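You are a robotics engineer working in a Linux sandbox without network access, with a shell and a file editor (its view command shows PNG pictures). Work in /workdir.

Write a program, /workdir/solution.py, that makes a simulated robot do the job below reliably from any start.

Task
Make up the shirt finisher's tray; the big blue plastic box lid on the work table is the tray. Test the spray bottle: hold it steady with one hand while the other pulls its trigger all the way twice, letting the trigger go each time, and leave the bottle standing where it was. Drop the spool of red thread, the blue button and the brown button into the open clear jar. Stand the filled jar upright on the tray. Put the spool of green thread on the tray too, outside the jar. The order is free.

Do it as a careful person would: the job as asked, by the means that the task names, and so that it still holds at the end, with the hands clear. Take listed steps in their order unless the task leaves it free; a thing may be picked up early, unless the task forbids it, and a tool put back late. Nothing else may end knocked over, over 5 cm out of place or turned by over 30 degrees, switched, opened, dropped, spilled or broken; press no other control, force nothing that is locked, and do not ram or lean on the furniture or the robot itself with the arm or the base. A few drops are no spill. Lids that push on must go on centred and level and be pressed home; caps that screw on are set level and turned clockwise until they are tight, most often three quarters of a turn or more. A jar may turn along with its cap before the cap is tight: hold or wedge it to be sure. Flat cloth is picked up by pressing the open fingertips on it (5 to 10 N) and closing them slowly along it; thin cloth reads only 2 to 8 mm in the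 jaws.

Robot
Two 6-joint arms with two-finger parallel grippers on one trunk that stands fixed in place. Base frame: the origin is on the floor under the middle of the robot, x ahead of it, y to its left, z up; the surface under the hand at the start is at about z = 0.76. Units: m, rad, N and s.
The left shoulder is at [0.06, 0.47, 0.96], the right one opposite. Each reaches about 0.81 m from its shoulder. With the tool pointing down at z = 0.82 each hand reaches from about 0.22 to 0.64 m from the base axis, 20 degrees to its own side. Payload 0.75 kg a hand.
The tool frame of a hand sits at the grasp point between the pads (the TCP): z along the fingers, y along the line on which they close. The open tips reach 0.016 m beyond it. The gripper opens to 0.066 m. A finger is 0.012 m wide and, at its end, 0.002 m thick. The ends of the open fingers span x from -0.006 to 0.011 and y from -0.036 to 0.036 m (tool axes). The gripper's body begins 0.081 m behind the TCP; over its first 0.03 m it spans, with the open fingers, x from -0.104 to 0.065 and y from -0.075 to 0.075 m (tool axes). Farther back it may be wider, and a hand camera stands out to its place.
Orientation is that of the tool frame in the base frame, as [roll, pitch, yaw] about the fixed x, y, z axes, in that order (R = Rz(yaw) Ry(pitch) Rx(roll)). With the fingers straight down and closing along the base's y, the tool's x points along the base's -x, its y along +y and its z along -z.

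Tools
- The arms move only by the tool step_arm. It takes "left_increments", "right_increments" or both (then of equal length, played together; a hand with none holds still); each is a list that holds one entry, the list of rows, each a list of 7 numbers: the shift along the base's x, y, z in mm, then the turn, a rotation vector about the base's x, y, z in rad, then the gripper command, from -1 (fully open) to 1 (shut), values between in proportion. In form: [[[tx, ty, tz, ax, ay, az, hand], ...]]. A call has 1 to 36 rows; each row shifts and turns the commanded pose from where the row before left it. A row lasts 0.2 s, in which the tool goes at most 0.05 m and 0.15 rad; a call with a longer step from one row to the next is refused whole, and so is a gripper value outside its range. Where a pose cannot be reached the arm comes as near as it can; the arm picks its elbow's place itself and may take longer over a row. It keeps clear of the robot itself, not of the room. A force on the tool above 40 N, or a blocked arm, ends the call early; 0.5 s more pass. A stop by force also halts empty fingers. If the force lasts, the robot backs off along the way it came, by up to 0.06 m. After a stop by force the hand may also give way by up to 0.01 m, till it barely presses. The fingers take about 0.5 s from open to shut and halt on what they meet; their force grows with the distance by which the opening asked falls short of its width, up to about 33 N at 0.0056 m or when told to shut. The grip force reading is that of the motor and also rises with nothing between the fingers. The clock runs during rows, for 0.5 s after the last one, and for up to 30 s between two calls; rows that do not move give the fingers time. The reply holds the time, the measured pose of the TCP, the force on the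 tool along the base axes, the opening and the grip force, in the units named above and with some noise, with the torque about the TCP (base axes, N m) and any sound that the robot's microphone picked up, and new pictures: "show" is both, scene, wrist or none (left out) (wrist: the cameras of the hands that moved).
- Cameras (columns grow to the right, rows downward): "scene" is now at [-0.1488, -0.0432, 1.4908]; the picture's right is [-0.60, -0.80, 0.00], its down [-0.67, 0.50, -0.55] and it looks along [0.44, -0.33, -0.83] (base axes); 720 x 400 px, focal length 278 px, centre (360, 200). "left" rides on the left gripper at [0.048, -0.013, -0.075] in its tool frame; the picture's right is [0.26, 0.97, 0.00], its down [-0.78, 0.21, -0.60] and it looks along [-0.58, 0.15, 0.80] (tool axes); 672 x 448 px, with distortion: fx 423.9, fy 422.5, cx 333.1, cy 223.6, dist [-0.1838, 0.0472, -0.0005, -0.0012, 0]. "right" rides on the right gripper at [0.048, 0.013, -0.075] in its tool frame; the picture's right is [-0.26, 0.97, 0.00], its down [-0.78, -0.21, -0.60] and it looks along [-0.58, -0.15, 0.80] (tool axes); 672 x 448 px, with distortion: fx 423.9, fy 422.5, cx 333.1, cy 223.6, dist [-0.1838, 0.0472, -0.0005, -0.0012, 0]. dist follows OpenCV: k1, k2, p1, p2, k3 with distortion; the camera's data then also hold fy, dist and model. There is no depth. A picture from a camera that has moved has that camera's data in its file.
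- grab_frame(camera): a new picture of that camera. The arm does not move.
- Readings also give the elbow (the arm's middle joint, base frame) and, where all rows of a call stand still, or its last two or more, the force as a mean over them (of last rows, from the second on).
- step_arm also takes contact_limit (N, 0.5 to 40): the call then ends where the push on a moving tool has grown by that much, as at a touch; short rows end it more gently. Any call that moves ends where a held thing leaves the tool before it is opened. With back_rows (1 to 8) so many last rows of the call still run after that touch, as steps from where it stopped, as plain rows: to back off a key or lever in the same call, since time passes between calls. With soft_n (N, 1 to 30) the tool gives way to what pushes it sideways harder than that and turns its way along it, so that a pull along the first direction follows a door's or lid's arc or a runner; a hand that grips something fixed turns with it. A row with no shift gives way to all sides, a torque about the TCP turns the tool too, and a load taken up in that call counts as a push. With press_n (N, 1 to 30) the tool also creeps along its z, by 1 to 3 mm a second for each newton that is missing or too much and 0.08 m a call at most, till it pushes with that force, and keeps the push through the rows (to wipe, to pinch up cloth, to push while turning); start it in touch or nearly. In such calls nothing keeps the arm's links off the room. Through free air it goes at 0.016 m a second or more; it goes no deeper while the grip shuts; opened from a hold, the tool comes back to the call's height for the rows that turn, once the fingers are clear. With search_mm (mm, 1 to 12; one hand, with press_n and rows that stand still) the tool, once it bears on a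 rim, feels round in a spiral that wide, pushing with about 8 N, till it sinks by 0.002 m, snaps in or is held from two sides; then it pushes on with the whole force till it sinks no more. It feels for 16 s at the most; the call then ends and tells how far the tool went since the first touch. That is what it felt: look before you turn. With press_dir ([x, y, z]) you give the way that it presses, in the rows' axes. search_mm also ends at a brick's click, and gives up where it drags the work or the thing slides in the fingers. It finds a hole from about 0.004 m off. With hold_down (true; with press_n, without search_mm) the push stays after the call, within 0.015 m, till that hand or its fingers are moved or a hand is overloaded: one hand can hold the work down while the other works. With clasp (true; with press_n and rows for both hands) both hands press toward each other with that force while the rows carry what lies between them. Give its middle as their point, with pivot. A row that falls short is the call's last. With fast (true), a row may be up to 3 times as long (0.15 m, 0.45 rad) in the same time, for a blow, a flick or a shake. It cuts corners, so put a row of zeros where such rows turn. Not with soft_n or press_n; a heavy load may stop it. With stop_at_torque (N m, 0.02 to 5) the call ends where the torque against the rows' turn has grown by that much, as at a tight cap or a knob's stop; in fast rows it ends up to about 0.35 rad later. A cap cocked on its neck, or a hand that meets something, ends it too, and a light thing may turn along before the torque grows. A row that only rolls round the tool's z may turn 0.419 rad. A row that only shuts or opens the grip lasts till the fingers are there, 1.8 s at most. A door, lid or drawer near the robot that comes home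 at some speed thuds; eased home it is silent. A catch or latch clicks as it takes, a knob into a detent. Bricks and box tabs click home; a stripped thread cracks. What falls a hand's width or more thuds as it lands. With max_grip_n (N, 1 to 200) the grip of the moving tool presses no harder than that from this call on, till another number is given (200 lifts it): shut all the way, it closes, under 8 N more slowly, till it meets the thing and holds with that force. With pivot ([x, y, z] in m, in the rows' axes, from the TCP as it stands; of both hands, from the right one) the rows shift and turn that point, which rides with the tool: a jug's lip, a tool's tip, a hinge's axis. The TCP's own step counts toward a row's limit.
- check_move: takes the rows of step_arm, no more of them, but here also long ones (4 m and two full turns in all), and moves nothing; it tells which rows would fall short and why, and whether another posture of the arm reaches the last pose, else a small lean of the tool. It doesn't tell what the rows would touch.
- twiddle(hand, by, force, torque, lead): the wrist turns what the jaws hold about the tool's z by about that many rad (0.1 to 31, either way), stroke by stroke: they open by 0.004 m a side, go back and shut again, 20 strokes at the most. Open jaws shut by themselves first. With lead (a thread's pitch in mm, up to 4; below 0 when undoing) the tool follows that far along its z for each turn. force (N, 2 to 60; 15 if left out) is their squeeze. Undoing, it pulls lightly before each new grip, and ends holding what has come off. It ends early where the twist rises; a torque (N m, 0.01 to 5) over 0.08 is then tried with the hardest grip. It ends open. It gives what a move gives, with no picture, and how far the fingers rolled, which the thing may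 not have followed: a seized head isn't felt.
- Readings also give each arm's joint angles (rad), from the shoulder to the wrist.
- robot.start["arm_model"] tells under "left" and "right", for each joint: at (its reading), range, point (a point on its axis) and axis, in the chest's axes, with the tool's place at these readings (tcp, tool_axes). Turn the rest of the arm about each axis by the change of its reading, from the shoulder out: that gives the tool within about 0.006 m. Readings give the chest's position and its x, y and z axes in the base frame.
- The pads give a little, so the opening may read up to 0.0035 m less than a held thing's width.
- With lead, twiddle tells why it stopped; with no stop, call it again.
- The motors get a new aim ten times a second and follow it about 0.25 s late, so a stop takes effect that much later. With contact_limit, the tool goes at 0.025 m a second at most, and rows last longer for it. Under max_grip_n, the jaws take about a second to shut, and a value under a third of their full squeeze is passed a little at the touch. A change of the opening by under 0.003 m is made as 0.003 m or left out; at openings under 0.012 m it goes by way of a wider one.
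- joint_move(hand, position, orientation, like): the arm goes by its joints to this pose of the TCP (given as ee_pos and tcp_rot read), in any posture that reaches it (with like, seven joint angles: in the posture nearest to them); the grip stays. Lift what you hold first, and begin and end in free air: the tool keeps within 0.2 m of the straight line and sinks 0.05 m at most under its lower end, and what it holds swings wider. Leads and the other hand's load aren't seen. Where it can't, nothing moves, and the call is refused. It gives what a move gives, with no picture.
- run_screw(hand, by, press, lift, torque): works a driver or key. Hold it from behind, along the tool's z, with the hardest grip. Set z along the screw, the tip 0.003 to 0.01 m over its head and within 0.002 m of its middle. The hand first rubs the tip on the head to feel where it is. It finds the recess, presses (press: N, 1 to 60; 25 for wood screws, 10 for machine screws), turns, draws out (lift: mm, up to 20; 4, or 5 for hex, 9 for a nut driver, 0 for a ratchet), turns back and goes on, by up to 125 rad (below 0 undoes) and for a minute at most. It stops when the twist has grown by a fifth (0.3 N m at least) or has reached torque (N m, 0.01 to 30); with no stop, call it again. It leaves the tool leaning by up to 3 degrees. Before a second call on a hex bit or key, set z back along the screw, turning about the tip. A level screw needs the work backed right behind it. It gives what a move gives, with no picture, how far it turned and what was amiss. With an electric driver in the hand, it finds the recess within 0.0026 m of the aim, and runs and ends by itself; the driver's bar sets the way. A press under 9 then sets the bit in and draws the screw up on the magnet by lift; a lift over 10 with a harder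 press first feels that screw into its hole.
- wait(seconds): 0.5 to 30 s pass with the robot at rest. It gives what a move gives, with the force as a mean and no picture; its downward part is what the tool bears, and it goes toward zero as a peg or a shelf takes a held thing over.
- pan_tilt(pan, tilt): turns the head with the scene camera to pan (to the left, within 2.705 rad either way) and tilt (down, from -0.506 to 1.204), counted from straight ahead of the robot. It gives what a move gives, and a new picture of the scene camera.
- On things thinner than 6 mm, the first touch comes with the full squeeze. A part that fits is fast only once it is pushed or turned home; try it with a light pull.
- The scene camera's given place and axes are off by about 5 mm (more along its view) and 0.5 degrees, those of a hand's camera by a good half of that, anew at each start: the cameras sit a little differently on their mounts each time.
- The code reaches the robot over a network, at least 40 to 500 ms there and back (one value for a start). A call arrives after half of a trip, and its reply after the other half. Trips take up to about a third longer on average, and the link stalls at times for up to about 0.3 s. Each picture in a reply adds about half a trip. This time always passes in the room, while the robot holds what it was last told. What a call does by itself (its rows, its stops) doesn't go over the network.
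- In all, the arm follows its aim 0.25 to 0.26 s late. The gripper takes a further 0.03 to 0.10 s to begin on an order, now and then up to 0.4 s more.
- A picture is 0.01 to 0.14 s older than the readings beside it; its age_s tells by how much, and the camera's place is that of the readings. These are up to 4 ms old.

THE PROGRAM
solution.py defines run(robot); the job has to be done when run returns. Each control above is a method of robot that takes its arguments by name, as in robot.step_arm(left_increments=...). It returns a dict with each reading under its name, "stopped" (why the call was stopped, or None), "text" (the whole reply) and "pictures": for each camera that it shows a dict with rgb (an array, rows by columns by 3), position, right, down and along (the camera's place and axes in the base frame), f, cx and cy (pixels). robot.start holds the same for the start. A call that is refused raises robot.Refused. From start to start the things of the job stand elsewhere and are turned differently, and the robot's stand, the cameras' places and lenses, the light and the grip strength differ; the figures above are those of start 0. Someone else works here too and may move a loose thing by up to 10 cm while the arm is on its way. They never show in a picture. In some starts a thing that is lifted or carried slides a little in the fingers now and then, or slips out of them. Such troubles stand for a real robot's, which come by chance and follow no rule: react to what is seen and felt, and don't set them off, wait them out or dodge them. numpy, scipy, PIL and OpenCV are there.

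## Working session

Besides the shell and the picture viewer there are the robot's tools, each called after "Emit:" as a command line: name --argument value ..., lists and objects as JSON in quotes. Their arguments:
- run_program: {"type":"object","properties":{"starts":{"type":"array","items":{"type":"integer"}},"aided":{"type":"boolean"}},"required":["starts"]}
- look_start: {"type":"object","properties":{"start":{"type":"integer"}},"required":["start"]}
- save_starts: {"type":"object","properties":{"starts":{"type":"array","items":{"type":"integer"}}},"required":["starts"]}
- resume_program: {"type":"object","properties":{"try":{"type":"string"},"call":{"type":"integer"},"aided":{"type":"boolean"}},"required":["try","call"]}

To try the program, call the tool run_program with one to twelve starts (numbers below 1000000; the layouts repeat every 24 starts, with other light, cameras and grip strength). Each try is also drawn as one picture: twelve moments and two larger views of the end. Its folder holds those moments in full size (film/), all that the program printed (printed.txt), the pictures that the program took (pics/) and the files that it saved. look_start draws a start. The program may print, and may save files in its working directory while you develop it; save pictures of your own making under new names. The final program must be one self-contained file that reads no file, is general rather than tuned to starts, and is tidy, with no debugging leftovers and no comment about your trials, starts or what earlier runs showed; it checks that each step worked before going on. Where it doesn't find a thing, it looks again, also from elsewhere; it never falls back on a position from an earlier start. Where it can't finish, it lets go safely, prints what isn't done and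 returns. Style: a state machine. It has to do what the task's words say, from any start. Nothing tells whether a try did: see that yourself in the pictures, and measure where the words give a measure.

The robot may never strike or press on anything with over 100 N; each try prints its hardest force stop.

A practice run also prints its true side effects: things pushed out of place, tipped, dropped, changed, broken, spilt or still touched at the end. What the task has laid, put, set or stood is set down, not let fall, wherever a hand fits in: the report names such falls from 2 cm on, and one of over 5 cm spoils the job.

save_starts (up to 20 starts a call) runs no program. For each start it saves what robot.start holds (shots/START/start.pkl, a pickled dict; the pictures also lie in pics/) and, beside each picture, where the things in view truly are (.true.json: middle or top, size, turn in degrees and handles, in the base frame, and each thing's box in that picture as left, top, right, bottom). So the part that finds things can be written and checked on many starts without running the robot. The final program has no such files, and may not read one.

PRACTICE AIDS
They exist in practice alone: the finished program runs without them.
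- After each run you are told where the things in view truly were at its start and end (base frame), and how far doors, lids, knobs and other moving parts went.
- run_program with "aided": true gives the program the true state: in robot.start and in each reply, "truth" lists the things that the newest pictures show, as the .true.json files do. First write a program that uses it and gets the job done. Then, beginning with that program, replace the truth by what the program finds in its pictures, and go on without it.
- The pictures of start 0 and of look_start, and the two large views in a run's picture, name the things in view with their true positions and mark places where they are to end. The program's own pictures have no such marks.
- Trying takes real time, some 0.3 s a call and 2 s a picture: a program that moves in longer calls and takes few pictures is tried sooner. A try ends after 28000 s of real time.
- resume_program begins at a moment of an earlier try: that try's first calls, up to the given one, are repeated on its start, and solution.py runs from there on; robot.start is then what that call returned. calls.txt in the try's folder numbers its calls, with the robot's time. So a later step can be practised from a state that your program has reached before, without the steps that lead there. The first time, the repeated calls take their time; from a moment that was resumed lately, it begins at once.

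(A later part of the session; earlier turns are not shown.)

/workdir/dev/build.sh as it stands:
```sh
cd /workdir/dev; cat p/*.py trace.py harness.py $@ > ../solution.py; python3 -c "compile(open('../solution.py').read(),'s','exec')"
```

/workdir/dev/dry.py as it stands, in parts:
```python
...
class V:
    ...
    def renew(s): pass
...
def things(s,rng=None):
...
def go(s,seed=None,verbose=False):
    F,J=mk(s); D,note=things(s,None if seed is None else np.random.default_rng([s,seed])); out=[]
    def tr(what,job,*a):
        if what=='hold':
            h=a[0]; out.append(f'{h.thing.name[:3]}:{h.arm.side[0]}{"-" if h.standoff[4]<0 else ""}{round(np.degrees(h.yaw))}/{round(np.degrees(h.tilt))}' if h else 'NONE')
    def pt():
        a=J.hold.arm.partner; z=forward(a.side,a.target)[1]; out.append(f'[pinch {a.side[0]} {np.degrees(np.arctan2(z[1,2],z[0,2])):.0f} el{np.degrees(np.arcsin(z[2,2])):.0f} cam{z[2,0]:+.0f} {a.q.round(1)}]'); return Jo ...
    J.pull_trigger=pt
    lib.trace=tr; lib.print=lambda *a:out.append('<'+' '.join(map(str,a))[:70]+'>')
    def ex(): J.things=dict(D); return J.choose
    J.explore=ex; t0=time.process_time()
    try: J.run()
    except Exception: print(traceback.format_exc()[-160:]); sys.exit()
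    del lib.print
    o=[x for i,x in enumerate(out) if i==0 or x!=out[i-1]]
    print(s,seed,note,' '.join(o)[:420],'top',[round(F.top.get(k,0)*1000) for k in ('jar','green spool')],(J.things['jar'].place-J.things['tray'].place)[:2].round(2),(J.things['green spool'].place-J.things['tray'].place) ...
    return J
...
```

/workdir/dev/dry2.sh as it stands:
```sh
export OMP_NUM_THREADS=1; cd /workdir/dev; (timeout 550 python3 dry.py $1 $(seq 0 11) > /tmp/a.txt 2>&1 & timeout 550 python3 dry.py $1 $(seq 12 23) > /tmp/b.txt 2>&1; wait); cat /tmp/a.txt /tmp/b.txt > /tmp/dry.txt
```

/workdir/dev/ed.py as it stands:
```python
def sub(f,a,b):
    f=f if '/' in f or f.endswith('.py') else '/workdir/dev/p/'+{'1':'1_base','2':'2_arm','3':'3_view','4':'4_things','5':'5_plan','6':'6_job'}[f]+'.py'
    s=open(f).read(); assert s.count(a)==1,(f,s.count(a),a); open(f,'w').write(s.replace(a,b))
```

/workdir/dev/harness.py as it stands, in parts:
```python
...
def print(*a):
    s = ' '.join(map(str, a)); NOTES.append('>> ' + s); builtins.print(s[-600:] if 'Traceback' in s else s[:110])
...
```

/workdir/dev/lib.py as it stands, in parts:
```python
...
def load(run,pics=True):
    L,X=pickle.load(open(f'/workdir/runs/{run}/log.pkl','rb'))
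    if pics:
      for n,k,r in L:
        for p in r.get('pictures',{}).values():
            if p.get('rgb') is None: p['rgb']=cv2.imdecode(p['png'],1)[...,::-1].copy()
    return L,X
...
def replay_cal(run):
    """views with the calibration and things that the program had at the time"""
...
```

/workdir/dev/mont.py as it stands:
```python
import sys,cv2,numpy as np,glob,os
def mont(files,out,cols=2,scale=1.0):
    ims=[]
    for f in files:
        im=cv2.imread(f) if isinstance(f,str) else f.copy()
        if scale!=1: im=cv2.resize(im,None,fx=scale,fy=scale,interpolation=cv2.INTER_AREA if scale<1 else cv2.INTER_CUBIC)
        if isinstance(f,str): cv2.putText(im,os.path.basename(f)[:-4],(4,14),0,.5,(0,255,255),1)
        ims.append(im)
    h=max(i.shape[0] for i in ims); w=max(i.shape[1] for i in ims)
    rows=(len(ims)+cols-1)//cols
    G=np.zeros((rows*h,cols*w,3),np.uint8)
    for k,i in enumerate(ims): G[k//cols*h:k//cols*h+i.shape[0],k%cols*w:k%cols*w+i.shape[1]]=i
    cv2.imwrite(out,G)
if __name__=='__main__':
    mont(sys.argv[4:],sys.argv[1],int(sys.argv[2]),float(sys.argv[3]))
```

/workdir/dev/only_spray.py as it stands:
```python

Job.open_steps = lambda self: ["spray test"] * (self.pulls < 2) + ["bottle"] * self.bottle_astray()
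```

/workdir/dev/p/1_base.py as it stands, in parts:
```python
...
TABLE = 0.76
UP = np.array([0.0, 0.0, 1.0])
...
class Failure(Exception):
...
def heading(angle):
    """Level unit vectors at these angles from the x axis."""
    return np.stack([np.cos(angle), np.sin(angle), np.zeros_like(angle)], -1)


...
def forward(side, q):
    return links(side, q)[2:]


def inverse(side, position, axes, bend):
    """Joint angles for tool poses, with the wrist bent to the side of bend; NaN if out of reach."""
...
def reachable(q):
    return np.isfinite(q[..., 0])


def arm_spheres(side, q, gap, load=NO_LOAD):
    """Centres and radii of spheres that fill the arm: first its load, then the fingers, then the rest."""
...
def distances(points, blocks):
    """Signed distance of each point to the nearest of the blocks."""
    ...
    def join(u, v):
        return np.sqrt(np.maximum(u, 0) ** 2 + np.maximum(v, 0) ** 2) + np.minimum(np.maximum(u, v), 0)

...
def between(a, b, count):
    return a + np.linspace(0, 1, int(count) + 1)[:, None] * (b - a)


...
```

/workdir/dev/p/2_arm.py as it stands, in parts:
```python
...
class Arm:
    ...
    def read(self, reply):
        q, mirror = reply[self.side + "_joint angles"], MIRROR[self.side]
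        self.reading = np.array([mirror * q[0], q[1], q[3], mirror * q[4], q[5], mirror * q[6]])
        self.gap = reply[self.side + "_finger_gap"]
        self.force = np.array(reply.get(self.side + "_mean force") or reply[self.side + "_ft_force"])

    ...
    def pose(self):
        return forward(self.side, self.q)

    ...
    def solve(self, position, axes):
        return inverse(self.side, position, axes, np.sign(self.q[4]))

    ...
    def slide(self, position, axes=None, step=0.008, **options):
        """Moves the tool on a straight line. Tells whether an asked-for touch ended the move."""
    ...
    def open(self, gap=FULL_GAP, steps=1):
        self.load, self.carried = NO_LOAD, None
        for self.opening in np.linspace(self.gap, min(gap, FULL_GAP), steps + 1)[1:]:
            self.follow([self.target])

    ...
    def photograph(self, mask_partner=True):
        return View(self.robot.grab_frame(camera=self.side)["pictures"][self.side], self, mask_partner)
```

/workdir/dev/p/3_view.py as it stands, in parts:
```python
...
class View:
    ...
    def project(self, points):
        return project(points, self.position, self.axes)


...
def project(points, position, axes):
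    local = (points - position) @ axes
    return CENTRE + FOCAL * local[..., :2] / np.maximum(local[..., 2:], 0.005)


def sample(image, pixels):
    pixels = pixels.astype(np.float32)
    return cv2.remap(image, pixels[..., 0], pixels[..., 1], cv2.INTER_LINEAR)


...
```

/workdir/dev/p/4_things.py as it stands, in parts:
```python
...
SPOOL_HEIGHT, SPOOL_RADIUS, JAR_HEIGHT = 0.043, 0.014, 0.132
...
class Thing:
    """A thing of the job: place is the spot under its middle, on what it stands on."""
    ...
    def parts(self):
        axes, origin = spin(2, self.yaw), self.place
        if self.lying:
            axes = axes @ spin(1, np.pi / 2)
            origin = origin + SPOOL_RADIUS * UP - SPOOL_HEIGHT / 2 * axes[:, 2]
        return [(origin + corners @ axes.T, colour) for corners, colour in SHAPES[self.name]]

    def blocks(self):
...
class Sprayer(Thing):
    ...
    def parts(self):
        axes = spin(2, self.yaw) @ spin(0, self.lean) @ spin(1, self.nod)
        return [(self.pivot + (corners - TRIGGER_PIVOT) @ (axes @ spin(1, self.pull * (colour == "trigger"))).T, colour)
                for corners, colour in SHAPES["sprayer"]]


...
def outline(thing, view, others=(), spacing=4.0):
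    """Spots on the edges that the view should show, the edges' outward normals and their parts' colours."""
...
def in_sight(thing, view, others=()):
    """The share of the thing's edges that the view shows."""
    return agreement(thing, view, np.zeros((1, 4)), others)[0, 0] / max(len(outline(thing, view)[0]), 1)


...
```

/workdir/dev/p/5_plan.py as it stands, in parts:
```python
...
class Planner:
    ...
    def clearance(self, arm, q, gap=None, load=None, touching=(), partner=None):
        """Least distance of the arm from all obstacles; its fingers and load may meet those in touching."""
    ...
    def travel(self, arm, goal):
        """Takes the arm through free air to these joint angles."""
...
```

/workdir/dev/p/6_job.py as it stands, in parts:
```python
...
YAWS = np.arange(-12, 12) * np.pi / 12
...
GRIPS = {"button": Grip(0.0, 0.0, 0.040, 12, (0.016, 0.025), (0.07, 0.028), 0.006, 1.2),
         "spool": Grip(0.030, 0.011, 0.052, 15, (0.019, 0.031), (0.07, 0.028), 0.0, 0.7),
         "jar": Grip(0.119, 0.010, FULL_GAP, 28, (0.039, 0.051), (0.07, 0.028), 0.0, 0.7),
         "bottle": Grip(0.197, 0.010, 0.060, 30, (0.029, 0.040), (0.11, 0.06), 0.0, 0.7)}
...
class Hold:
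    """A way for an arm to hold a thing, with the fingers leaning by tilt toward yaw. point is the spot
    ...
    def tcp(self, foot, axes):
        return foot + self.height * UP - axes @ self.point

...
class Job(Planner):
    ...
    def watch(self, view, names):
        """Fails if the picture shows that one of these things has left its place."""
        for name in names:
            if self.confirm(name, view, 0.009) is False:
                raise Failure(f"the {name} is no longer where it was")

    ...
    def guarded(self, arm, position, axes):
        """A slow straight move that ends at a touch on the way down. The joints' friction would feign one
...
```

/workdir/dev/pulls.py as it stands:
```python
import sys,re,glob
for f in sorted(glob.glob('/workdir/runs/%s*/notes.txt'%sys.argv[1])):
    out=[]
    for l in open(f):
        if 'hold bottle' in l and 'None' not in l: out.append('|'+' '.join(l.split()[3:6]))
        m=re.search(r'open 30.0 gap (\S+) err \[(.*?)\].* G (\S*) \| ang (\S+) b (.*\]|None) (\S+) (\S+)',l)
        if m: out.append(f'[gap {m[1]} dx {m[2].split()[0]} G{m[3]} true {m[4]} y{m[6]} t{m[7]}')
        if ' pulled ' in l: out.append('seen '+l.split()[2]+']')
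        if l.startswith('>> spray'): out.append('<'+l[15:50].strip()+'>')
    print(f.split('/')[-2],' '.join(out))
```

```bash
cd /workdir/dev && python3 pulls.py 019; echo; grep -n -B6 -A3 ">> brown" ../runs/019_start53/notes.txt | cut -c1-250; echo; grep -n -B12 -A3 ">> spray" ../runs/019_start38/notes.txt | cut -c1-200; echo; grep -n -B5 -A8 ">> red" ../runs/019_start36/notes.txt | cut -c1-160
```

```text
019_start36 |left -120 85 [gap 50.2 dx -2.1 G32.5 true 20.0 y-179.0 t1 seen 22.1] [gap 50.3 dx -1. G29.0 true 20.0 y-177.0 t0 seen 22.2] |right 392 8 |right 210 -8
019_start37 |left -120 85 [gap 49.9 dx -2. G30.2 true 20.0 y-178.0 t0 seen 22.0] [gap 48.6 dx -3.2 G31.7 true 20.0 y-174.0 t1 seen 21.7]
019_start38 |left -120 85 [gap 50.0 dx -3.8 G32.6 true 20.0 y-179.0 t1 seen 21.6] <the trigger is not where it should> |left -120 85 [gap 50.2 dx -4.5 G28.7 true 20.0 y-168.0 t1 seen 21.8]
019_start43 |left -90 75 |left -90 75 |left -90 75 |left -90 75 |right 389 0 |left -90 75 [gap 50.4 dx 1.4 G31.7 true 20.0 y-179.0 t0 seen 23.9] [gap 48.3 dx 2. G31.4 true 20.0 y-170.0 t0 seen 20.4] |right 402 -8
019_start48 |left -105 85 [gap 50.3 dx -3.7 G30.9 true 20.0 y-180.0 t1 seen 22.1] [gap 49.9 dx -1.3 G28.5 true 20.0 y-179.0 t2 seen 22.2]
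019_start53 |left -105 85 [gap 49.8 dx -3.4 G32.6 true 20.0 y-179.0 t2 seen 21.6] [gap 49.9 dx -1.7 G32.1 true 20.0 y-178.0 t1 seen 22.1]

13-48 confirm blue button r sh1.00 e1.65 c0.63 [-0.4 -0.4]
14-48 confirm brown button r sh1.00 e1.56 c0.41 [-1.  -0.2]
15-50 confirm green spool r sh1.00 e1.58 c0.71 [ 0.2 -0.2]
16-50 hold None -inf
17-50 hold brown button right -90 -16 [0.18 0.19 2.12 0.38 0.82 1.49] 3.69
18-53 STOPPED stopped in row 5 (right hand): the force on the tool passed its limit at 43 N (the readings are from after the stop); the commanded pose is now the measured one
19:>> brown button: the right arm stopped in row 5 (right hand): the force on the tool passed its limit at 43 N (the readings are from after the stop); the commanded pose is now the measured one
20-59 confirm tray r sh0.45 e2.03 c0.45 [0.2 0.4]
21-59 confirm bottle r sh1.00 e1.55 c0.73 [0.8 1. ]
22-59 confirm jar r sh1.00 e0.26 c0.00 [-9.4  8.7]

99-249 STOPPED stopped in row 1 (right hand): the held thing left the tool; the commanded pose is now the measured one
100-249 pinch open 51.0 gap 50.4 err [-3.1  0.3  0.1] rot [ 0.  0. -0.] F [ 1. -2.  1.] G 10.2 | ang 20.0 b [0.41, -0.06, 0.861] -179.0 1
101-250 pinch open 46.0 gap 50.0 err [-3.2  1.   0.1] rot [-0.  0. -0.] F [ 1. -1.  2.] G 25.1 | ang 20.0 b [0.41, -0.06, 0.861] -179.0 1
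102-251 pinch open 41.0 gap 50.0 err [-3.8  0.7 -0.7] rot [-0. -0. -0.] F [-2.  1.  1.] G 32.5 | ang 20.0 b [0.41, -0.06, 0.861] -179.0 1
103-252 pinch open 30.0 gap 50.0 err [-3.8  0.7 -0.7] rot [-0. -0. -0.] F [-2.  2.  0.] G 32.6 | ang 20.0 b [0.41, -0.06, 0.861] -179.0 1
104-254 pinch open 55.3 gap 56.3 err [-5.1 -2.4 -0.1] rot [ 0. -1. -1.] F [ 1. -8.  3.] G 4.5 | ang 12.6 b [0.41, -0.06, 0.861] -178.0 1
105-255 pinch open 60.7 gap 61.7 err [-5.7 -2.  -0.6] rot [-0. -1. -1.] F [ 11. -13.   5.] G 4.8 | ang 5.8 b [0.41, -0.06, 0.861] -178.0 1
106-256 pinch open 66.0 gap 66.1 err [-5.7 -2.  -0.5] rot [-0. -1. -0.] F [ 13. -13.   4.] G 0.2 | ang 1.0 b [0.41, -0.06, 0.861] -178.0 1
107-262 pinch open 66.0 gap 66.1 err [1.2 0.5 0.1] rot [0. 0. 0.] F [-4. 12. -5.] G 0.1 | ang -0.0 b [0.41, -0.061, 0.86] -178.0 1
108-263 pinch open 66.0 gap 66.1 err [ 1.7 -0.2 -0.4] rot [ 0. -0.  1.] F [  9. -15.   3.] G 0.1 | ang -0.0 b [0.406, -0.06, 0.862] -172.0 5
109-263 pulled 21.6 yaw 209 nod -0.4
110-264 inhand sprayer [-5.3 -0.7  0.8] e0.60 c0.53 s0.95
111:>> spray test: the trigger is not where it should be
112-284 confirm tray r sh0.44 e1.87 c0.62 [0.4 3.3]
113-284 confirm bottle r sh0.95 e1.65 c0.28 [-3.3  7.8]
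114-284 confirm jar r sh0.82 e1.10 c0.00 [-0.4 -0.4]

49-141 shut err [-1.3 -0.3 -1.7] F [2.09 0.61 3.71] gap 0.0234
50-143 inhand red spool [ 0.4 -0.7  0. ] e1.82 c0.00 s1.00
51-143 inhand red spool [ 0.4 -0.6  0.7] e1.91 c0.00 s1.00
52-146 inhand red spool [-0.1 -1.2  0. ] e1.33 c0.00 s1.00
53-146 inhand red spool [-0.1 -1.2  1.2] e1.61 c0.00 s1.00
54:>> red spool: the jar is no longer where it was
55-156 at err [ 6.4  3.7 -2.8] F [-0.7  -1.94  9.79] gap 0.0233
56-163 confirm tray r sh0.53 e2.08 c0.37 [0.2 0.4]
57-163 confirm bottle r sh0.90 e1.37 c0.57 [0.  0.8]
58-163 confirm jar r sh1.00 e1.63 c0.00 [ 0.  -0.6]
59-163 confirm red spool r sh1.00 e1.54 c0.39 [-0.6 -1.1]
60-165 confirm green spool r sh1.00 e1.56 c0.78 [ 0.  -0.2]
61-165 hold red spool right -90 -24 [0.6  0.35 1.87 0.52 0.75 1.81] 2.75
62-171 confirm red spool r sh1.00 e1.88 c0.00 [-0.7  1.3]
```

```bash
cd /workdir/dev && cat pulls.py pv.py; cat lib.py | head -60
```

```text
import sys,re,glob
for f in sorted(glob.glob('/workdir/runs/%s*/notes.txt'%sys.argv[1])):
    out=[]
    for l in open(f):
        if 'hold bottle' in l and 'None' not in l: out.append('|'+' '.join(l.split()[3:6]))
        m=re.search(r'open 30.0 gap (\S+) err \[(.*?)\].* G (\S*) \| ang (\S+) b (.*\]|None) (\S+) (\S+)',l)
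        if m: out.append(f'[gap {m[1]} dx {m[2].split()[0]} G{m[3]} true {m[4]} y{m[6]} t{m[7]}')
        if ' pulled ' in l: out.append('seen '+l.split()[2]+']')
        if l.startswith('>> spray'): out.append('<'+l[15:50].strip()+'>')
    print(f.split('/')[-2],' '.join(out))
import sys; sys.path.insert(0,'/workdir/dev')
from lib import *
run=sys.argv[1]; cols=int(sys.argv[2]); sc=float(sys.argv[3]); idx=[int(x) for x in sys.argv[4:]]
L,X=load(run,False); ims=[]
for i in idx:
    for c,p in L[i][2]['pictures'].items():
        im=cv2.imdecode(p['png'],1); cv2.putText(im,f'{i} {c}',(5,25),0,.9,(0,255,255),2); ims.append(im)
mont(ims,'/workdir/dev/m.png',cols,sc)
import pickle,sys,glob,json,os,time
for _f in sorted(glob.glob('/workdir/dev/p/*.py')): exec(compile(open(_f).read(),_f,'exec'))
np.set_printoptions(precision=4, suppress=True, linewidth=170)
from mont import mont
exec(open('/workdir/dev/trace.py').read())
def load(run,pics=True):
    L,X=pickle.load(open(f'/workdir/runs/{run}/log.pkl','rb'))
    if pics:
      for n,k,r in L:
        for p in r.get('pictures',{}).values():
            if p.get('rgb') is None: p['rgb']=cv2.imdecode(p['png'],1)[...,::-1].copy()
    return L,X
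class Stub:
    Refused=Exception
    def __init__(s,L): s.start=L[0][2]
def replay(run,upto=None):
    L,X=load(run); P=Planner(Stub(L)); V=[]
    for i,(n,k,r) in enumerate(L[:upto]):
        if 'left_ee_pos' in r:
            for a in P.arms: a.read(r)
        if n=='grab_frame' and k['camera']!='scene':
            a=P.arms[k['camera']=='left']; v=View(r['pictures'][k['camera']],a,True); v.i=i; V.append(v)
    return P,V,L,X
def truth(s):
    T={}
    for c in ['scene','right','left']:
        for t in json.load(open(f'/workdir/shots/{s%24}/pics/000_{c}.true.json'))['things']: T[(t['name'],tuple(t['centre']))]=t
    return list(T.values())
def shade(v):
    im=v.rgb[...,::-1].copy(); c,_=cv2.findContours(v.free,cv2.RETR_LIST,cv2.CHAIN_APPROX_SIMPLE); cv2.drawContours(im,c,-1,(0,255,0),1); return im
def true_things(s):
    T={}
    for t in truth(s):
        p=np.r_[t['centre'][:2],TABLE]
        if t['name']=='spray bottle': T['bottle']=Thing('bottle',p,np.arctan2(-.469,-.883))
        if t['name']=='pin jar': T['jar']=Thing('jar',p)
        if t['name']=='box lid': T['tray']=Thing('tray',p,np.radians(t['yaw']+90))
        if t['name'] in('button','thread spool'): T.setdefault(t['name'],[]).append(p)
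    return T
def true_views(run):
    import geo
    from geo import Cam
    sys.modules['__main__'].Cam=Cam
    C=pickle.load(open(f'/workdir/dev/{run}_true.pkl','rb')); L=pickle.load(open(f'/workdir/runs/{run}/log.pkl','rb')); P=Planner(Stub(L)); V=[]
    for c in C:
        if c.sd[:3].max()>.002: continue
        a=P.arms[c.side=='left']; a.reading=c.q; a.partner=None
        v=View(L[c.i][2]['pictures'][c.side],a); v.position,v.axes=c.p2,c.R2; v.i=c.i; V.append(v)
    return V
def crop(v,t,others=(),size=330,pad=14,draw=True):
    px=v.project(np.vstack([c for c,_ in t.parts()])); c=(px.min(0)+px.max(0))/2; h=(px.max(0)-px.min(0)).max()/2+pad; k=size/2/h
    M=np.array([[k,0,size/2-k*c[0]],[0,k,size/2-k*c[1]]]); im=cv2.warpAffine(v.rgb[...,::-1],M,(size,size),flags=cv2.INTER_CUBIC)
    if draw:
        for p in v.project(outline(t,v,others)[0])@M[:,:2].T+M[:,2]: cv2.circle(im,(int(round(p[0])),int(round(p[1]))),1,(0,255,0),-1)
    return im
def sight(v,t):
    s=agreement(t,v,np.zeros((1,4)))[0,0]; n=len(outline(t,v)[0]); return s/max(n,1)

def replay_cal(run):
    """views with the calibration and things that the program had at the time"""
```

```bash
cd /workdir/dev && sed -n 19,40p ../runs/019_start53/notes.txt | cut -c1-130; python3 - <<'E'
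from lib import *
L,X=load('019_start53',False)
for i in range(48,62):
    n,k,r=L[i]
    print(i,n,r.get('t'),r.get('right_ee_pos'),r.get('right_ft_force'),len(k.get('right_increments',[[]])[0]),[(np.round(t['centre'],3).tolist(),t.get('tilt')) for t in r.get('truth',[]) if t['name']=='pin jar'])
print(L[53][2]['text'][:700])
E
python3 pv.py 019_start53 2 0.8 50 59
```

```text
>> brown button: the right arm stopped in row 5 (right hand): the force on the tool passed its limit at 43 N (the readings are fro
59 confirm tray r sh0.45 e2.03 c0.45 [0.2 0.4]
59 confirm bottle r sh1.00 e1.55 c0.73 [0.8 1. ]
59 confirm jar r sh1.00 e0.26 c0.00 [-9.4  8.7]
59 confirm red spool r sh1.00 e1.45 c0.00 [ 0.6 -0.4]
59 confirm green spool r sh1.00 e1.52 c0.69 [0.2 0.2]
59 confirm blue button r sh1.00 e1.47 c0.25 [ 0.4 -0.6]
61 confirm jar r sh1.00 e-0.08 c0.00 [-4.6  2.5]
61 seek jar [ 404.1 -273.9  760. ] 0  e1.25 c0.00 s1.7
61 confirm brown button r sh1.00 e1.80 c0.71 [1. 1.]
61 hold blue button right 150 -16 [ 0.96  0.23  2.06 -0.37  0.86 -1.42] 3.07
65 confirm blue button r sh1.00 e1.94 c0.34 [0.4 0.9]
68 confirm blue button r sh1.00 e1.83 c0.34 [-0.1 -0.2]
72 at err [1.4 0.6 1. ] F [ 0.35  2.42 10.52] gap 0.0406
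73 shut err [-0.1 -1.5  0.1] F [-1.5   1.34 11.94] gap 0.0208
79 confirm jar r sh0.65 e1.24 c0.00 [ 1.2 -0.9]
82 at err [0.7 0.4 0.1] F [1.9 1.4 5.4] gap 0.0208
89 seek blue button [ 409.2 -276.1  760. ] 0  e1.03 c0.39 s1.0
91 confirm bottle r sh1.00 e1.48 c0.66 [ 0.  -0.8]
91 confirm jar r sh1.00 e1.24 c0.00 [-1.4  0. ]
91 confirm red spool r sh1.00 e1.31 c0.30 [-0.8  0.4]
91 confirm green spool r sh1.00 e1.65 c0.69 [0.2 0.8]
48 grab_frame None None None 0 [([0.393, -0.235, 0.826], 0)]
49 step_arm 180.0 [0.3449, -0.2, 1.0321] [-10.5, -6.2, -2.9] 10 [([0.393, -0.235, 0.826], 0)]
50 grab_frame None None None 0 [([0.393, -0.235, 0.826], 0)]
51 step_arm 182.3 [0.345, -0.1987, 1.0325] [-10.8, -6.6, -2.8] 1 [([0.393, -0.235, 0.826], 0)]
52 step_arm 185.5 [0.4018, -0.3058, 0.8998] [3.6, 1.6, 8.0] 11 [([0.403, -0.277, 0.826], 1)]
53 step_arm 187.3 [0.4176, -0.332, 0.8969] [-2.2, -1.3, -0.9] 6 [([0.413, -0.292, 0.832], 16)]
54 step_arm 188.7 [0.417, -0.3315, 0.8971] [-2.2, -1.8, -0.1] 0 [([0.412, -0.292, 0.832], 16)]
55 step_arm 190.3 [0.4163, -0.3308, 0.8968] [-1.8, 0.4, -3.9] 1 [([0.402, -0.276, 0.826], 0)]
56 joint_move 191.4 [0.4163, -0.3318, 0.8967] [3.0, 1.0, 5.9] 0 [([0.402, -0.276, 0.826], 0)]
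57 step_arm 199.5 [0.3121, -0.2299, 1.0888] [1.7, 1.0, -8.1] 36 [([0.402, -0.276, 0.826], 0)]
58 step_arm 202.3 [0.2975, -0.2282, 1.1182] [2.1, -0.1, -8.2] 9 [([0.402, -0.276, 0.826], 0)]
59 grab_frame None None None 0 [([0.402, -0.276, 0.826], 0)]
60 step_arm 207.9 [0.2734, -0.2016, 1.0088] [1.3, -0.9, 4.5] 19 [([0.402, -0.276, 0.826], 0)]
61 grab_frame None None None 0 [([0.402, -0.276, 0.826], 0)]
t: 187.3
left_ee_pos: [0.2984, 0.4903, 1.1344]
left_tcp_rot: [-3.119, 0.281, -3.018]
left_ft_force: [-0.4, -0.3, -2.0]
left_moment: [0.05, -0.23, 0.01]
left_finger_gap: 0.066
left_grasp_force: 0.0
left_joint angles: [-0.096, -0.548, 0.0, 1.85, 0.014, 1.559, 0.024]
left_elbow: [-0.0451, 0.4599, 1.2468]
right_ee_pos: [0.4176, -0.332, 0.8969]
right_tcp_rot: [2.96, -0.352, 1.745]
right_ft_force: [-2.2, -1.3, -0.9]
right_moment: [-0.03, -0.48, -0.15]
right_finger_gap: 0.0403
right_grasp_force: 0.6
right_joint angles: [0.192, 0.112, 0.0, 2.061, 0.476, 0.827, 1.318]
right_elbow: [0.151, -0.4519, 1.2511]
right joints allow a turn about the tool's z of: [1.745, -4.363]
chest position: [-0.0001, 0.0, 
```

View /workdir/runs/019_start53/film.png

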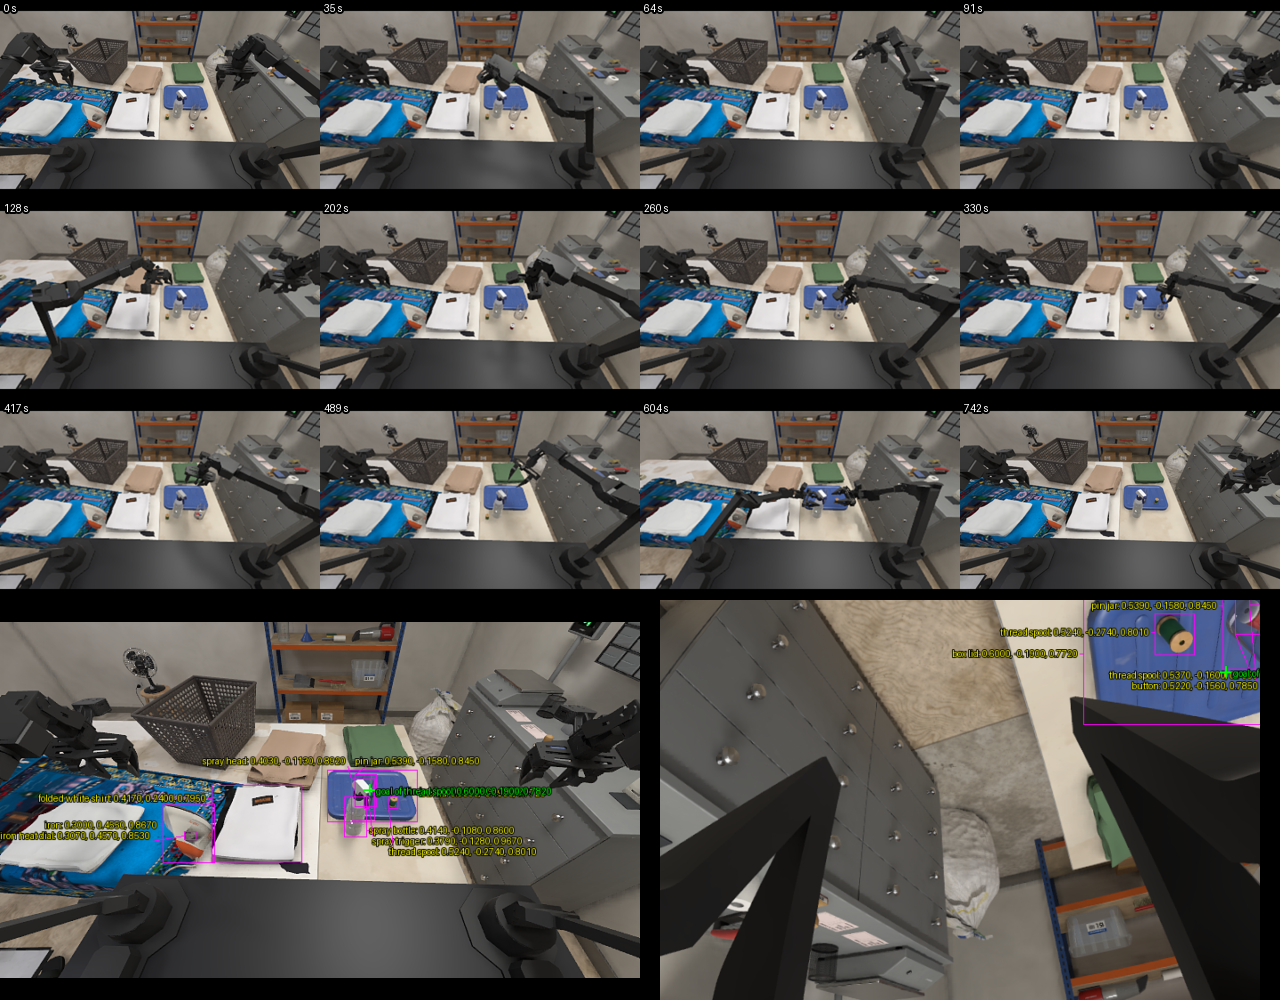

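```bash
cd /workdir/dev && cat > t41.py <<'E'
import pickle,glob,numpy as np,gc
for f in sorted(glob.glob('/workdir/runs/01[4-9]*/log.pkl')):
    L,X=pickle.load(open(f,'rb')); out=[]
    for nm in ('pin jar','spray bottle'):
        prev=None; mx=0; mi=None
        for i,(n,k,r) in enumerate(L):
            for t in r.get('truth',[]) or []:
                if t['name']!=nm: continue
                c=np.array(t['centre'])
                if (t.get('tilt') or 0)>mx: mx=t['tilt']; mi=i
                gaps=[L[j][2].get(s+'_finger_gap') for j in (i,) for s in ('left','right')]
                if prev is not None and np.linalg.norm(c-prev)>.025 and abs(c[2]-prev[2])<.003 and c[2]<(.83 if nm=='pin jar' else .863) and prev[2]<(.83 if nm=='pin jar' else .863): out.append(f'{nm[-3:]} shifted {np.linalg.norm(c-prev)*100:.0f}cm')
                prev=c
        if mx>3: out.append(f'{nm[-3:]} tilt {mx}@{mi}')
    print(f.split('/')[-2],'; '.join(out)); del L,X; gc.collect()
E
python3 t41.py
```

```text
014_start0 
014_start19 
014_start2 tle tilt 4@151
014_start4 
015_start11 tle tilt 16@270
015_start12 
015_start19 tle tilt 6@444
015_start5 tle tilt 14@308
015_start6 tle tilt 5@264
015_start9 tle tilt 13@273
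016_start10 
016_start13 
016_start14 
016_start15 tle tilt 6@357
016_start16 
016_start17 
016_start19 
016_start8 tle tilt 4@313
017_start10 
017_start15 tle tilt 4@339
017_start18 tle tilt 5@312
017_start20 
017_start21 tle tilt 4@296
017_start22 
017_start23 tle tilt 6@268
018_start29 
018_start30 jar tilt 4@186
018_start31 
018_start33 
019_start36 
019_start37 
019_start38 tle tilt 5@263
019_start43 
019_start48 tle tilt 5@281
019_start53 jar shifted 4cm; jar tilt 16@53
```

```bash
cd /workdir/dev && cat > t42.py <<'E'
from lib import *
L,X=load('019_start53',False)
F={e[1]:e for e in X if e[0]=='follow'}
jar0=Thing('jar',[0.393,-0.235,TABLE]); jar1=Thing('jar',[0.403,-0.277,TABLE])
for a,b in ((51,52),(52,53)):
    qa=F[a][3]; qb=F[b][3] if b in F else None
    if qb is None: continue
    for s in np.linspace(0,1,11):
        q=qa+s*(qb-qa); c,r=arm_spheres('right',q,0.04)
        print(b,round(s,1),forward('right',q)[0].round(3),[round(float((distances(c,j.blocks())-r).min()),3) for j in (jar0,jar1)])
    print('reached',forward('right',F[b][4])[0].round(4),'target',forward('right',qb)[0].round(4))
prev={}
for i,(n,k,r) in enumerate(L):
    for t in r.get('truth',[]) or []:
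        if t['name'] in('button','thread spool'):
            key=t['name']; p=tuple(np.round(t['centre'][:2],2))
            if (key,p) not in prev and t['centre'][2]<.7825: prev[key,p]=i; print(i,key,t['centre'])
E
python3 t42.py; python3 pv.py 019_start36 2 0.8 146 149
```

```text
52 0.0 [ 0.349 -0.199  1.034] [0.127, 0.141]
52 0.1 [ 0.358 -0.208  1.02 ] [0.11, 0.124]
52 0.2 [ 0.366 -0.217  1.005] [0.094, 0.106]
52 0.3 [ 0.373 -0.227  0.991] [0.079, 0.089]
52 0.4 [ 0.38  -0.238  0.977] [0.065, 0.072]
52 0.5 [ 0.386 -0.249  0.964] [0.052, 0.055]
52 0.6 [ 0.391 -0.26   0.95 ] [0.04, 0.04]
52 0.7 [ 0.396 -0.271  0.937] [0.03, 0.026]
52 0.8 [ 0.4   -0.283  0.924] [0.026, 0.013]
52 0.9 [ 0.403 -0.295  0.912] [0.029, 0.002]
52 1.0 [ 0.405 -0.306  0.899] [0.036, 0.0]
reached [ 0.4055 -0.3055  0.9001] target [ 0.4054 -0.3064  0.8995]
0 thread spool [0.298, -0.207, 0.781]
0 button [0.331, -0.223, 0.762]
0 button [0.39, -0.329, 0.762]
0 thread spool [0.377, -0.037, 0.781]
83 button [0.406, -0.278, 0.766]
117 button [0.392, -0.27, 0.768]
151 thread spool [0.404, -0.265, 0.78]
151 button [0.412, -0.291, 0.766]
151 button [0.384, -0.266, 0.766]
171 thread spool [0.405, -0.278, 0.78]
200 thread spool [0.378, -0.034, 0.782]
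```

View /workdir/dev/m.png

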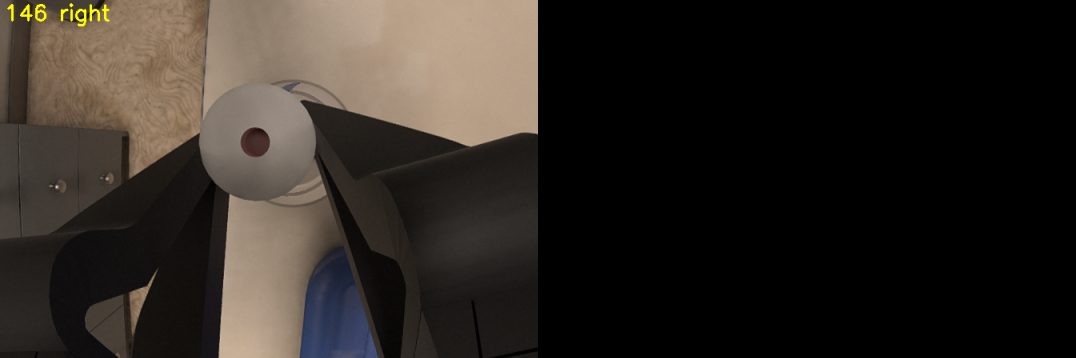

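```bash
cd /workdir/dev && sed -n 40,75p ../runs/019_start36/notes.txt | cut -c1-130; python3 - <<'E'
from lib import *
L,X=load('019_start36',False)
for i in range(141,158):
    n,k,r=L[i]
    print(i,n,r.get('right_ee_pos'),r.get('right_tcp_rot'),len(k.get('right_increments',[[]])[0]))
E
```

```text
126 confirm tray r sh0.79 e2.26 c0.44 [-1.4  0. ]
126 confirm bottle r sh0.78 e1.72 c0.61 [ 0.2 -1.2]
126 confirm jar r sh1.00 e1.63 c0.00 [ 0.  -0.2]
126 confirm red spool r sh0.88 e1.60 c0.51 [-2.3 -0.2]
128 confirm green spool r sh1.00 e1.66 c0.82 [-0.6  0. ]
128 hold red spool right -60 -32 [0.48 0.52 1.65 0.64 1.09 1.19] 2.87
134 confirm red spool r sh1.00 e1.66 c0.25 [-0.4 -0.2]
137 confirm red spool r sh1.00 e1.65 c0.01 [0.4 0. ]
140 at err [-0.4  0.1 -0.8] F [3.4 1.9 3.9] gap 0.0508
141 shut err [-1.3 -0.3 -1.7] F [2.09 0.61 3.71] gap 0.0234
143 inhand red spool [ 0.4 -0.7  0. ] e1.82 c0.00 s1.00
143 inhand red spool [ 0.4 -0.6  0.7] e1.91 c0.00 s1.00
146 inhand red spool [-0.1 -1.2  0. ] e1.33 c0.00 s1.00
146 inhand red spool [-0.1 -1.2  1.2] e1.61 c0.00 s1.00
>> red spool: the jar is no longer where it was
156 at err [ 6.4  3.7 -2.8] F [-0.7  -1.94  9.79] gap 0.0233
163 confirm tray r sh0.53 e2.08 c0.37 [0.2 0.4]
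163 confirm bottle r sh0.90 e1.37 c0.57 [0.  0.8]
163 confirm jar r sh1.00 e1.63 c0.00 [ 0.  -0.6]
163 confirm red spool r sh1.00 e1.54 c0.39 [-0.6 -1.1]
165 confirm green spool r sh1.00 e1.56 c0.78 [ 0.  -0.2]
165 hold red spool right -90 -24 [0.6  0.35 1.87 0.52 0.75 1.81] 2.75
171 confirm red spool r sh1.00 e1.88 c0.00 [-0.7  1.3]
176 confirm red spool r sh1.00 e2.02 c0.00 [0.  0.1]
178 at err [-0.3 -0.3 -0.9] F [-9.1 -8.9  5.8] gap 0.0522
179 shut err [0.9 2.4 0.3] F [-7.74 -6.46  4.62] gap 0.0232
181 inhand red spool [ 0.1 -1.4  0. ] e1.81 c0.00 s1.00
181 inhand red spool [ 0.1 -1.4 -0.4] e1.85 c0.00 s1.00
184 inhand red spool [2.3 0.4 0. ] e1.32 c0.00 s1.00
184 inhand red spool [ 2.5  0.4 -1.2] e1.59 c0.00 s1.00
184 confirm jar r sh0.38 e1.64 c0.00 [-0.5  0.5]
187 at err [ 0.7  0.  -0.2] F [1.9 2.1 5.7] gap 0.0232
194 seek red spool None
196 seek red spool [ 377.8 -340.8  760. ] 0  e0.82 c0.56 s1.0
198 confirm tray r sh0.57 e2.32 c0.47 [-0.6  0.8]
198 confirm bottle r sh0.65 e1.53 c0.62 [-0.2  0.8]
141 step_arm [0.3848, -0.1351, 0.7842] [3.112, -0.499, 2.122] 8
142 step_arm [0.3835, -0.1357, 0.8241] [3.124, -0.492, 2.119] 8
143 grab_frame None None 0
144 step_arm [0.414, -0.2867, 0.949] [3.124, -0.316, -3.048] 23
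145 step_arm [0.3883, -0.3319, 0.9476] [-3.084, -0.494, -2.885] 6
146 grab_frame None None 0
147 step_arm [0.3754, -0.2873, 0.9536] [-3.089, -0.49, -2.883] 7
148 grab_frame None None 0
149 step_arm [0.388, -0.3316, 0.9454] [-3.077, -0.499, -2.888] 7
150 step_arm [0.4025, -0.2458, 0.9576] [2.908, -0.338, 2.977] 12
151 step_arm [0.3874, -0.1358, 0.8306] [3.104, -0.498, 2.129] 16
152 step_arm [0.3874, -0.1349, 0.8301] [3.102, -0.497, 2.124] 2
153 step_arm [0.3902, -0.133, 0.8103] [3.091, -0.496, 2.131] 8
154 step_arm [0.3905, -0.1325, 0.7877] [3.091, -0.496, 2.131] 8
155 step_arm [0.3918, -0.1307, 0.7836] [3.081, -0.501, 2.133] 8
156 step_arm [0.3918, -0.1307, 0.7836] [3.081, -0.501, 2.133] 8
157 step_arm [0.3911, -0.1313, 0.7792] [3.086, -0.499, 2.13] 1
```

```bash
cd /workdir/dev && python3 pv.py 019_start36 2 0.8 148 184; sed -n 58,80p lib.py
```

```text
def replay_cal(run):
    """views with the calibration and things that the program had at the time"""
    P,V,L,X=replay(run); S=[x for x in X if x[0] in('confirm','explored','hold')]
    for a,e in zip(P.arms,S[-1][3]): a.errors=e
    def things_at(i):
        s=[x for x in S if x[1]<=i] or S[:1]; return {k:Thing(k,*v) for k,v in s[-1][2].items()}
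    for v in V: v.renew()
    return P,{v.i:v for v in V},L,X,things_at
```

View /workdir/dev/m.png

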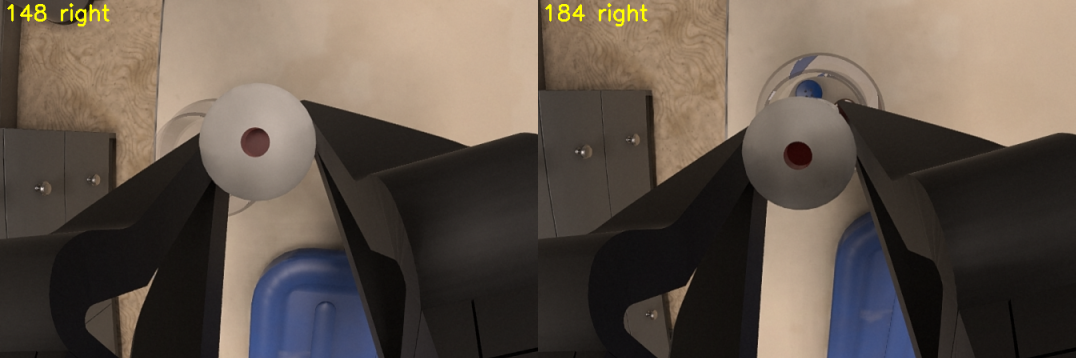

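```bash
cd /workdir/dev && python3 - <<'E'
from ed import sub
sub('6','''CARRY_HEIGHT = 0.045
''','''CARRY_HEIGHT = 0.045
OVERHEAD = TABLE + JAR_HEIGHT + 0.055   # from this height the hand comes straight down to a small thing
''')
sub('6','''    def grasp(self, hold):
''','''    def come_down(self, hold):
        """Takes the hand to its standoff; to a low one, if there is room, along its fingers and after a look round."""
        arm = hold.arm
        position, axes = forward(arm.side, hold.standoff)
        if hold.thing.height < JAR_HEIGHT:
            overhead = position + (OVERHEAD - position[2]) * axes[:, 2] / axes[2, 2]
            way = inverse(arm.side, between(overhead, position, 8), axes, np.sign(hold.standoff[4]))
            if reachable(way).all() and self.clearance(arm, way).min() > 0.012:
                self.travel(arm, way[0])
                self.watch(arm.photograph(), ["jar", "bottle"])
                self.guarded(arm, position, axes)
                return
        self.travel(arm, hold.standoff)

    def grasp(self, hold):
''')
sub('6','''        self.travel(arm, hold.standoff)
        sighted = False''','''        self.come_down(hold)
        sighted = False''')
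sub('6','''            asides = tcp[best] + 0.045 * UP + np.array([[0.045], [-0.045]]) * axes[best][:, 1]
            postures = arm.solve(asides, axes[best])
            room = np.where(reachable(postures), self.clearance(arm, np.nan_to_num(postures)), 0)
            if room.max() > 0.01:
                arm.slide(asides[room.argmax()], axes[best])
''','''            asides = tcp[best] + 0.045 * UP + 0.04 * heading(YAWS)
            postures, cameras = arm.solve(asides, axes[best]), view.position + asides - arm.pose[0]
            shown = sample(view.free, project(outline(self.things["jar"], view)[0], cameras[:, None], view.axes)).mean(1)
            shown *= reachable(postures) & (self.clearance(arm, np.nan_to_num(postures)) > 0.01)
            if shown.any():
                arm.slide(asides[shown.argmax()], axes[best])
''')
E
cat > t43.py <<'E'
from lib import *
P,V,L,X,things_at=replay_cal('019_start36')
v=V[146]; T=things_at(146); jar=T['jar']; a=v.arm
a.reading=v.reading; pos,ax=a.pose
sp=Thing('red spool',[0,0,0]); 
hold=Hold(sp,GRIPS['spool'],a,np.radians(-32)); sp=Thing('red spool',pos+ax@hold.point-hold.height*UP)
v.load=(np.vstack([c[::4] for c,_ in sp.parts()])-pos)@ax; v.renew()
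asides=pos+0.005*UP+0.04*heading(YAWS); cams=v.position+asides-pos
print(in_sight(jar,v),sample(v.free,project(outline(jar,v)[0],cams[:,None],v.axes)).mean(1).round(2))
E
python3 t43.py
python3 - <<'E'
import re
s=open('/workdir/dev/dry.py').read()
if 'OVERCOUNT' not in s:
    s=s.replace("    J.pull_trigger=pt\n","    J.pull_trigger=pt\n    def wt(v,names):  # OVERCOUNT\n        if names==['jar','bottle']: out.append('^')\n    J.watch=wt\n")
    open('/workdir/dev/dry.py','w').write(s)
E
sh build.sh; sh dry2.sh -; cut -c1-110 /tmp/dry.txt;  grep -c "job is done" /tmp/dry.txt
```

```text
0.21341463414634146 [0.27 0.35 0.28 0.19 0.04 0.07 0.29 0.42 0.53 0.62 0.67 0.69 0.7  0.7  0.7  0.66 0.58 0.48 0.37 0.27 0.15 0.23 0.29 0.28]
0 None  blu:r-90/-40 ^ bro:r-75/-16 ^ red:r120/-32 ^ jar:r-15/-32 gre:r-180/-8 ^ bot:l-105/85 [pinch r 98 el0 
1 None  blu:r120/0 ^ bro:r-30/-8 ^ red:r150/-24 ^ jar:r135/-24 gre:r135/0 ^ bot:l-120/85 [pinch r 98 el-0 cam-
2 None  blu:r15/0 ^ bro:r15/-8 ^ red:r135/-32 ^ jar:r15/-24 gre:r120/0 bot:l-120/85 [pinch r 98 el-0 cam-1 [ 0
3 None  blu:r-15/0 ^ bro:r-30/-24 ^ red:r105/-16 jar:r30/-24 gre:r105/-8 ^ bot:l-120/85 [pinch r 98 el-0 cam-1
4 None  blu:r-45/0 ^ bro:r-105/0 ^ red:r60/0 ^ jar:r-30/-24 gre:r135/-24 ^ bot:l-120/75 [pinch r 98 el-0 cam-1
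5 None  NONE bro:r-90/-16 ^ NONE red:r135/-16 ^ blu:r135/-32 ^ jar:r0/-16 gre:r165/-24 ^ bot:l-105/85 [pinch r
6 None  blu:r120/0 ^ bro:r-75/-32 ^ red:r90/-16 ^ jar:r-60/-32 gre:r30/0 ^ bot:l-120/85 [pinch r 98 el-0 cam-1
7 None  blu:r150/0 ^ bro:r0/-8 ^ red:r165/-16 ^ jar:r-15/-24 gre:r-165/0 ^ bot:l-120/85 [pinch r 98 el-0 cam-1
8 None  blu:r-75/-8 ^ bro:r-15/-8 ^ red:r150/0 ^ jar:r-180/-32 gre:r105/0 ^ bot:l-120/85 [pinch r 98 el-0 cam-
9 None  blu:r-75/-32 ^ bro:r-120/0 ^ red:r-30/0 ^ jar:r105/-40 gre:r-180/-40 ^ bot:l-120/85 [pinch r 98 el-0 c
10 None  blu:r-45/-8 ^ bro:r-60/-16 ^ red:r165/-32 ^ jar:r-180/-16 gre:r-165/-16 ^ bot:l-105/85 [pinch r 98 el
11 None  blu:r135/-8 ^ bro:r150/-32 ^ red:r-180/0 ^ jar:r-30/-32 gre:r-165/-16 ^ bot:l-90/75 [pinch r 98 el0 c
12 None  blu:r-60/-16 ^ bro:r-15/0 ^ red:r-60/-32 ^ jar:r15/-24 gre:r-15/40 bot:l-120/85 [pinch r 98 el-0 cam-
13 None  blu:r120/-16 ^ bro:r120/0 ^ red:r30/0 ^ jar:r-45/16 gre:r165/0 ^ bot:l-120/85 [pinch r 98 el-0 cam-1 
14 None  blu:r105/0 ^ bro:r75/0 ^ red:r120/-8 ^ jar:r-45/-24 gre:r-180/-32 ^ bot:l-120/85 [pinch r 98 el-0 cam
15 None  blu:r165/0 bro:r120/0 ^ red:r150/-16 ^ jar:r-15/-24 gre:r150/-16 ^ bot:l-120/85 [pinch r 98 el-0 cam-
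16 None  blu:r-75/-32 ^ bro:r105/-16 ^ red:r120/-24 ^ jar:r15/-24 gre:r-180/-16 ^ bot:l-120/85 [pinch r 98 el-
17 None  blu:r0/-24 ^ bro:r15/-8 ^ red:r0/0 ^ jar:r-120/-16 gre:r150/0 ^ bot:l-120/85 [pinch r 98 el-0 cam-1 [
18 None  blu:r135/-24 ^ bro:r60/0 ^ red:r45/-8 ^ jar:r-30/-24 gre:r165/-32 ^ bot:l-120/85 [pinch r 98 el-0 cam
19 None  blu:r-90/-16 ^ bro:r-120/-32 ^ red:r-90/8 ^ jar:r135/0 gre:r-75/-32 ^ NONE bot:l--90/75 NONE bot:l--9
20 None  blu:r135/0 ^ bro:r60/0 ^ red:r120/-24 ^ jar:r-90/16 gre:r30/0 ^ bot:l-120/85 [pinch r 98 el-0 cam-1 [
21 None  blu:r-15/0 ^ bro:r30/-8 ^ red:r120/-8 ^ jar:r-15/-24 gre:r-180/-32 ^ bot:l-120/85 [pinch r 98 el-0 ca
22 None  blu:r-75/-32 ^ bro:r-105/0 ^ red:r135/-8 ^ jar:r15/-16 gre:r15/0 ^ bot:l-105/85 [pinch r 98 el0 cam-1
23 None  blu:r165/0 ^ bro:r-60/-16 ^ red:r120/-16 ^ jar:r30/-16 gre:r-60/0 ^ bot:l-105/85 [pinch r 98 el0 cam-
24
```

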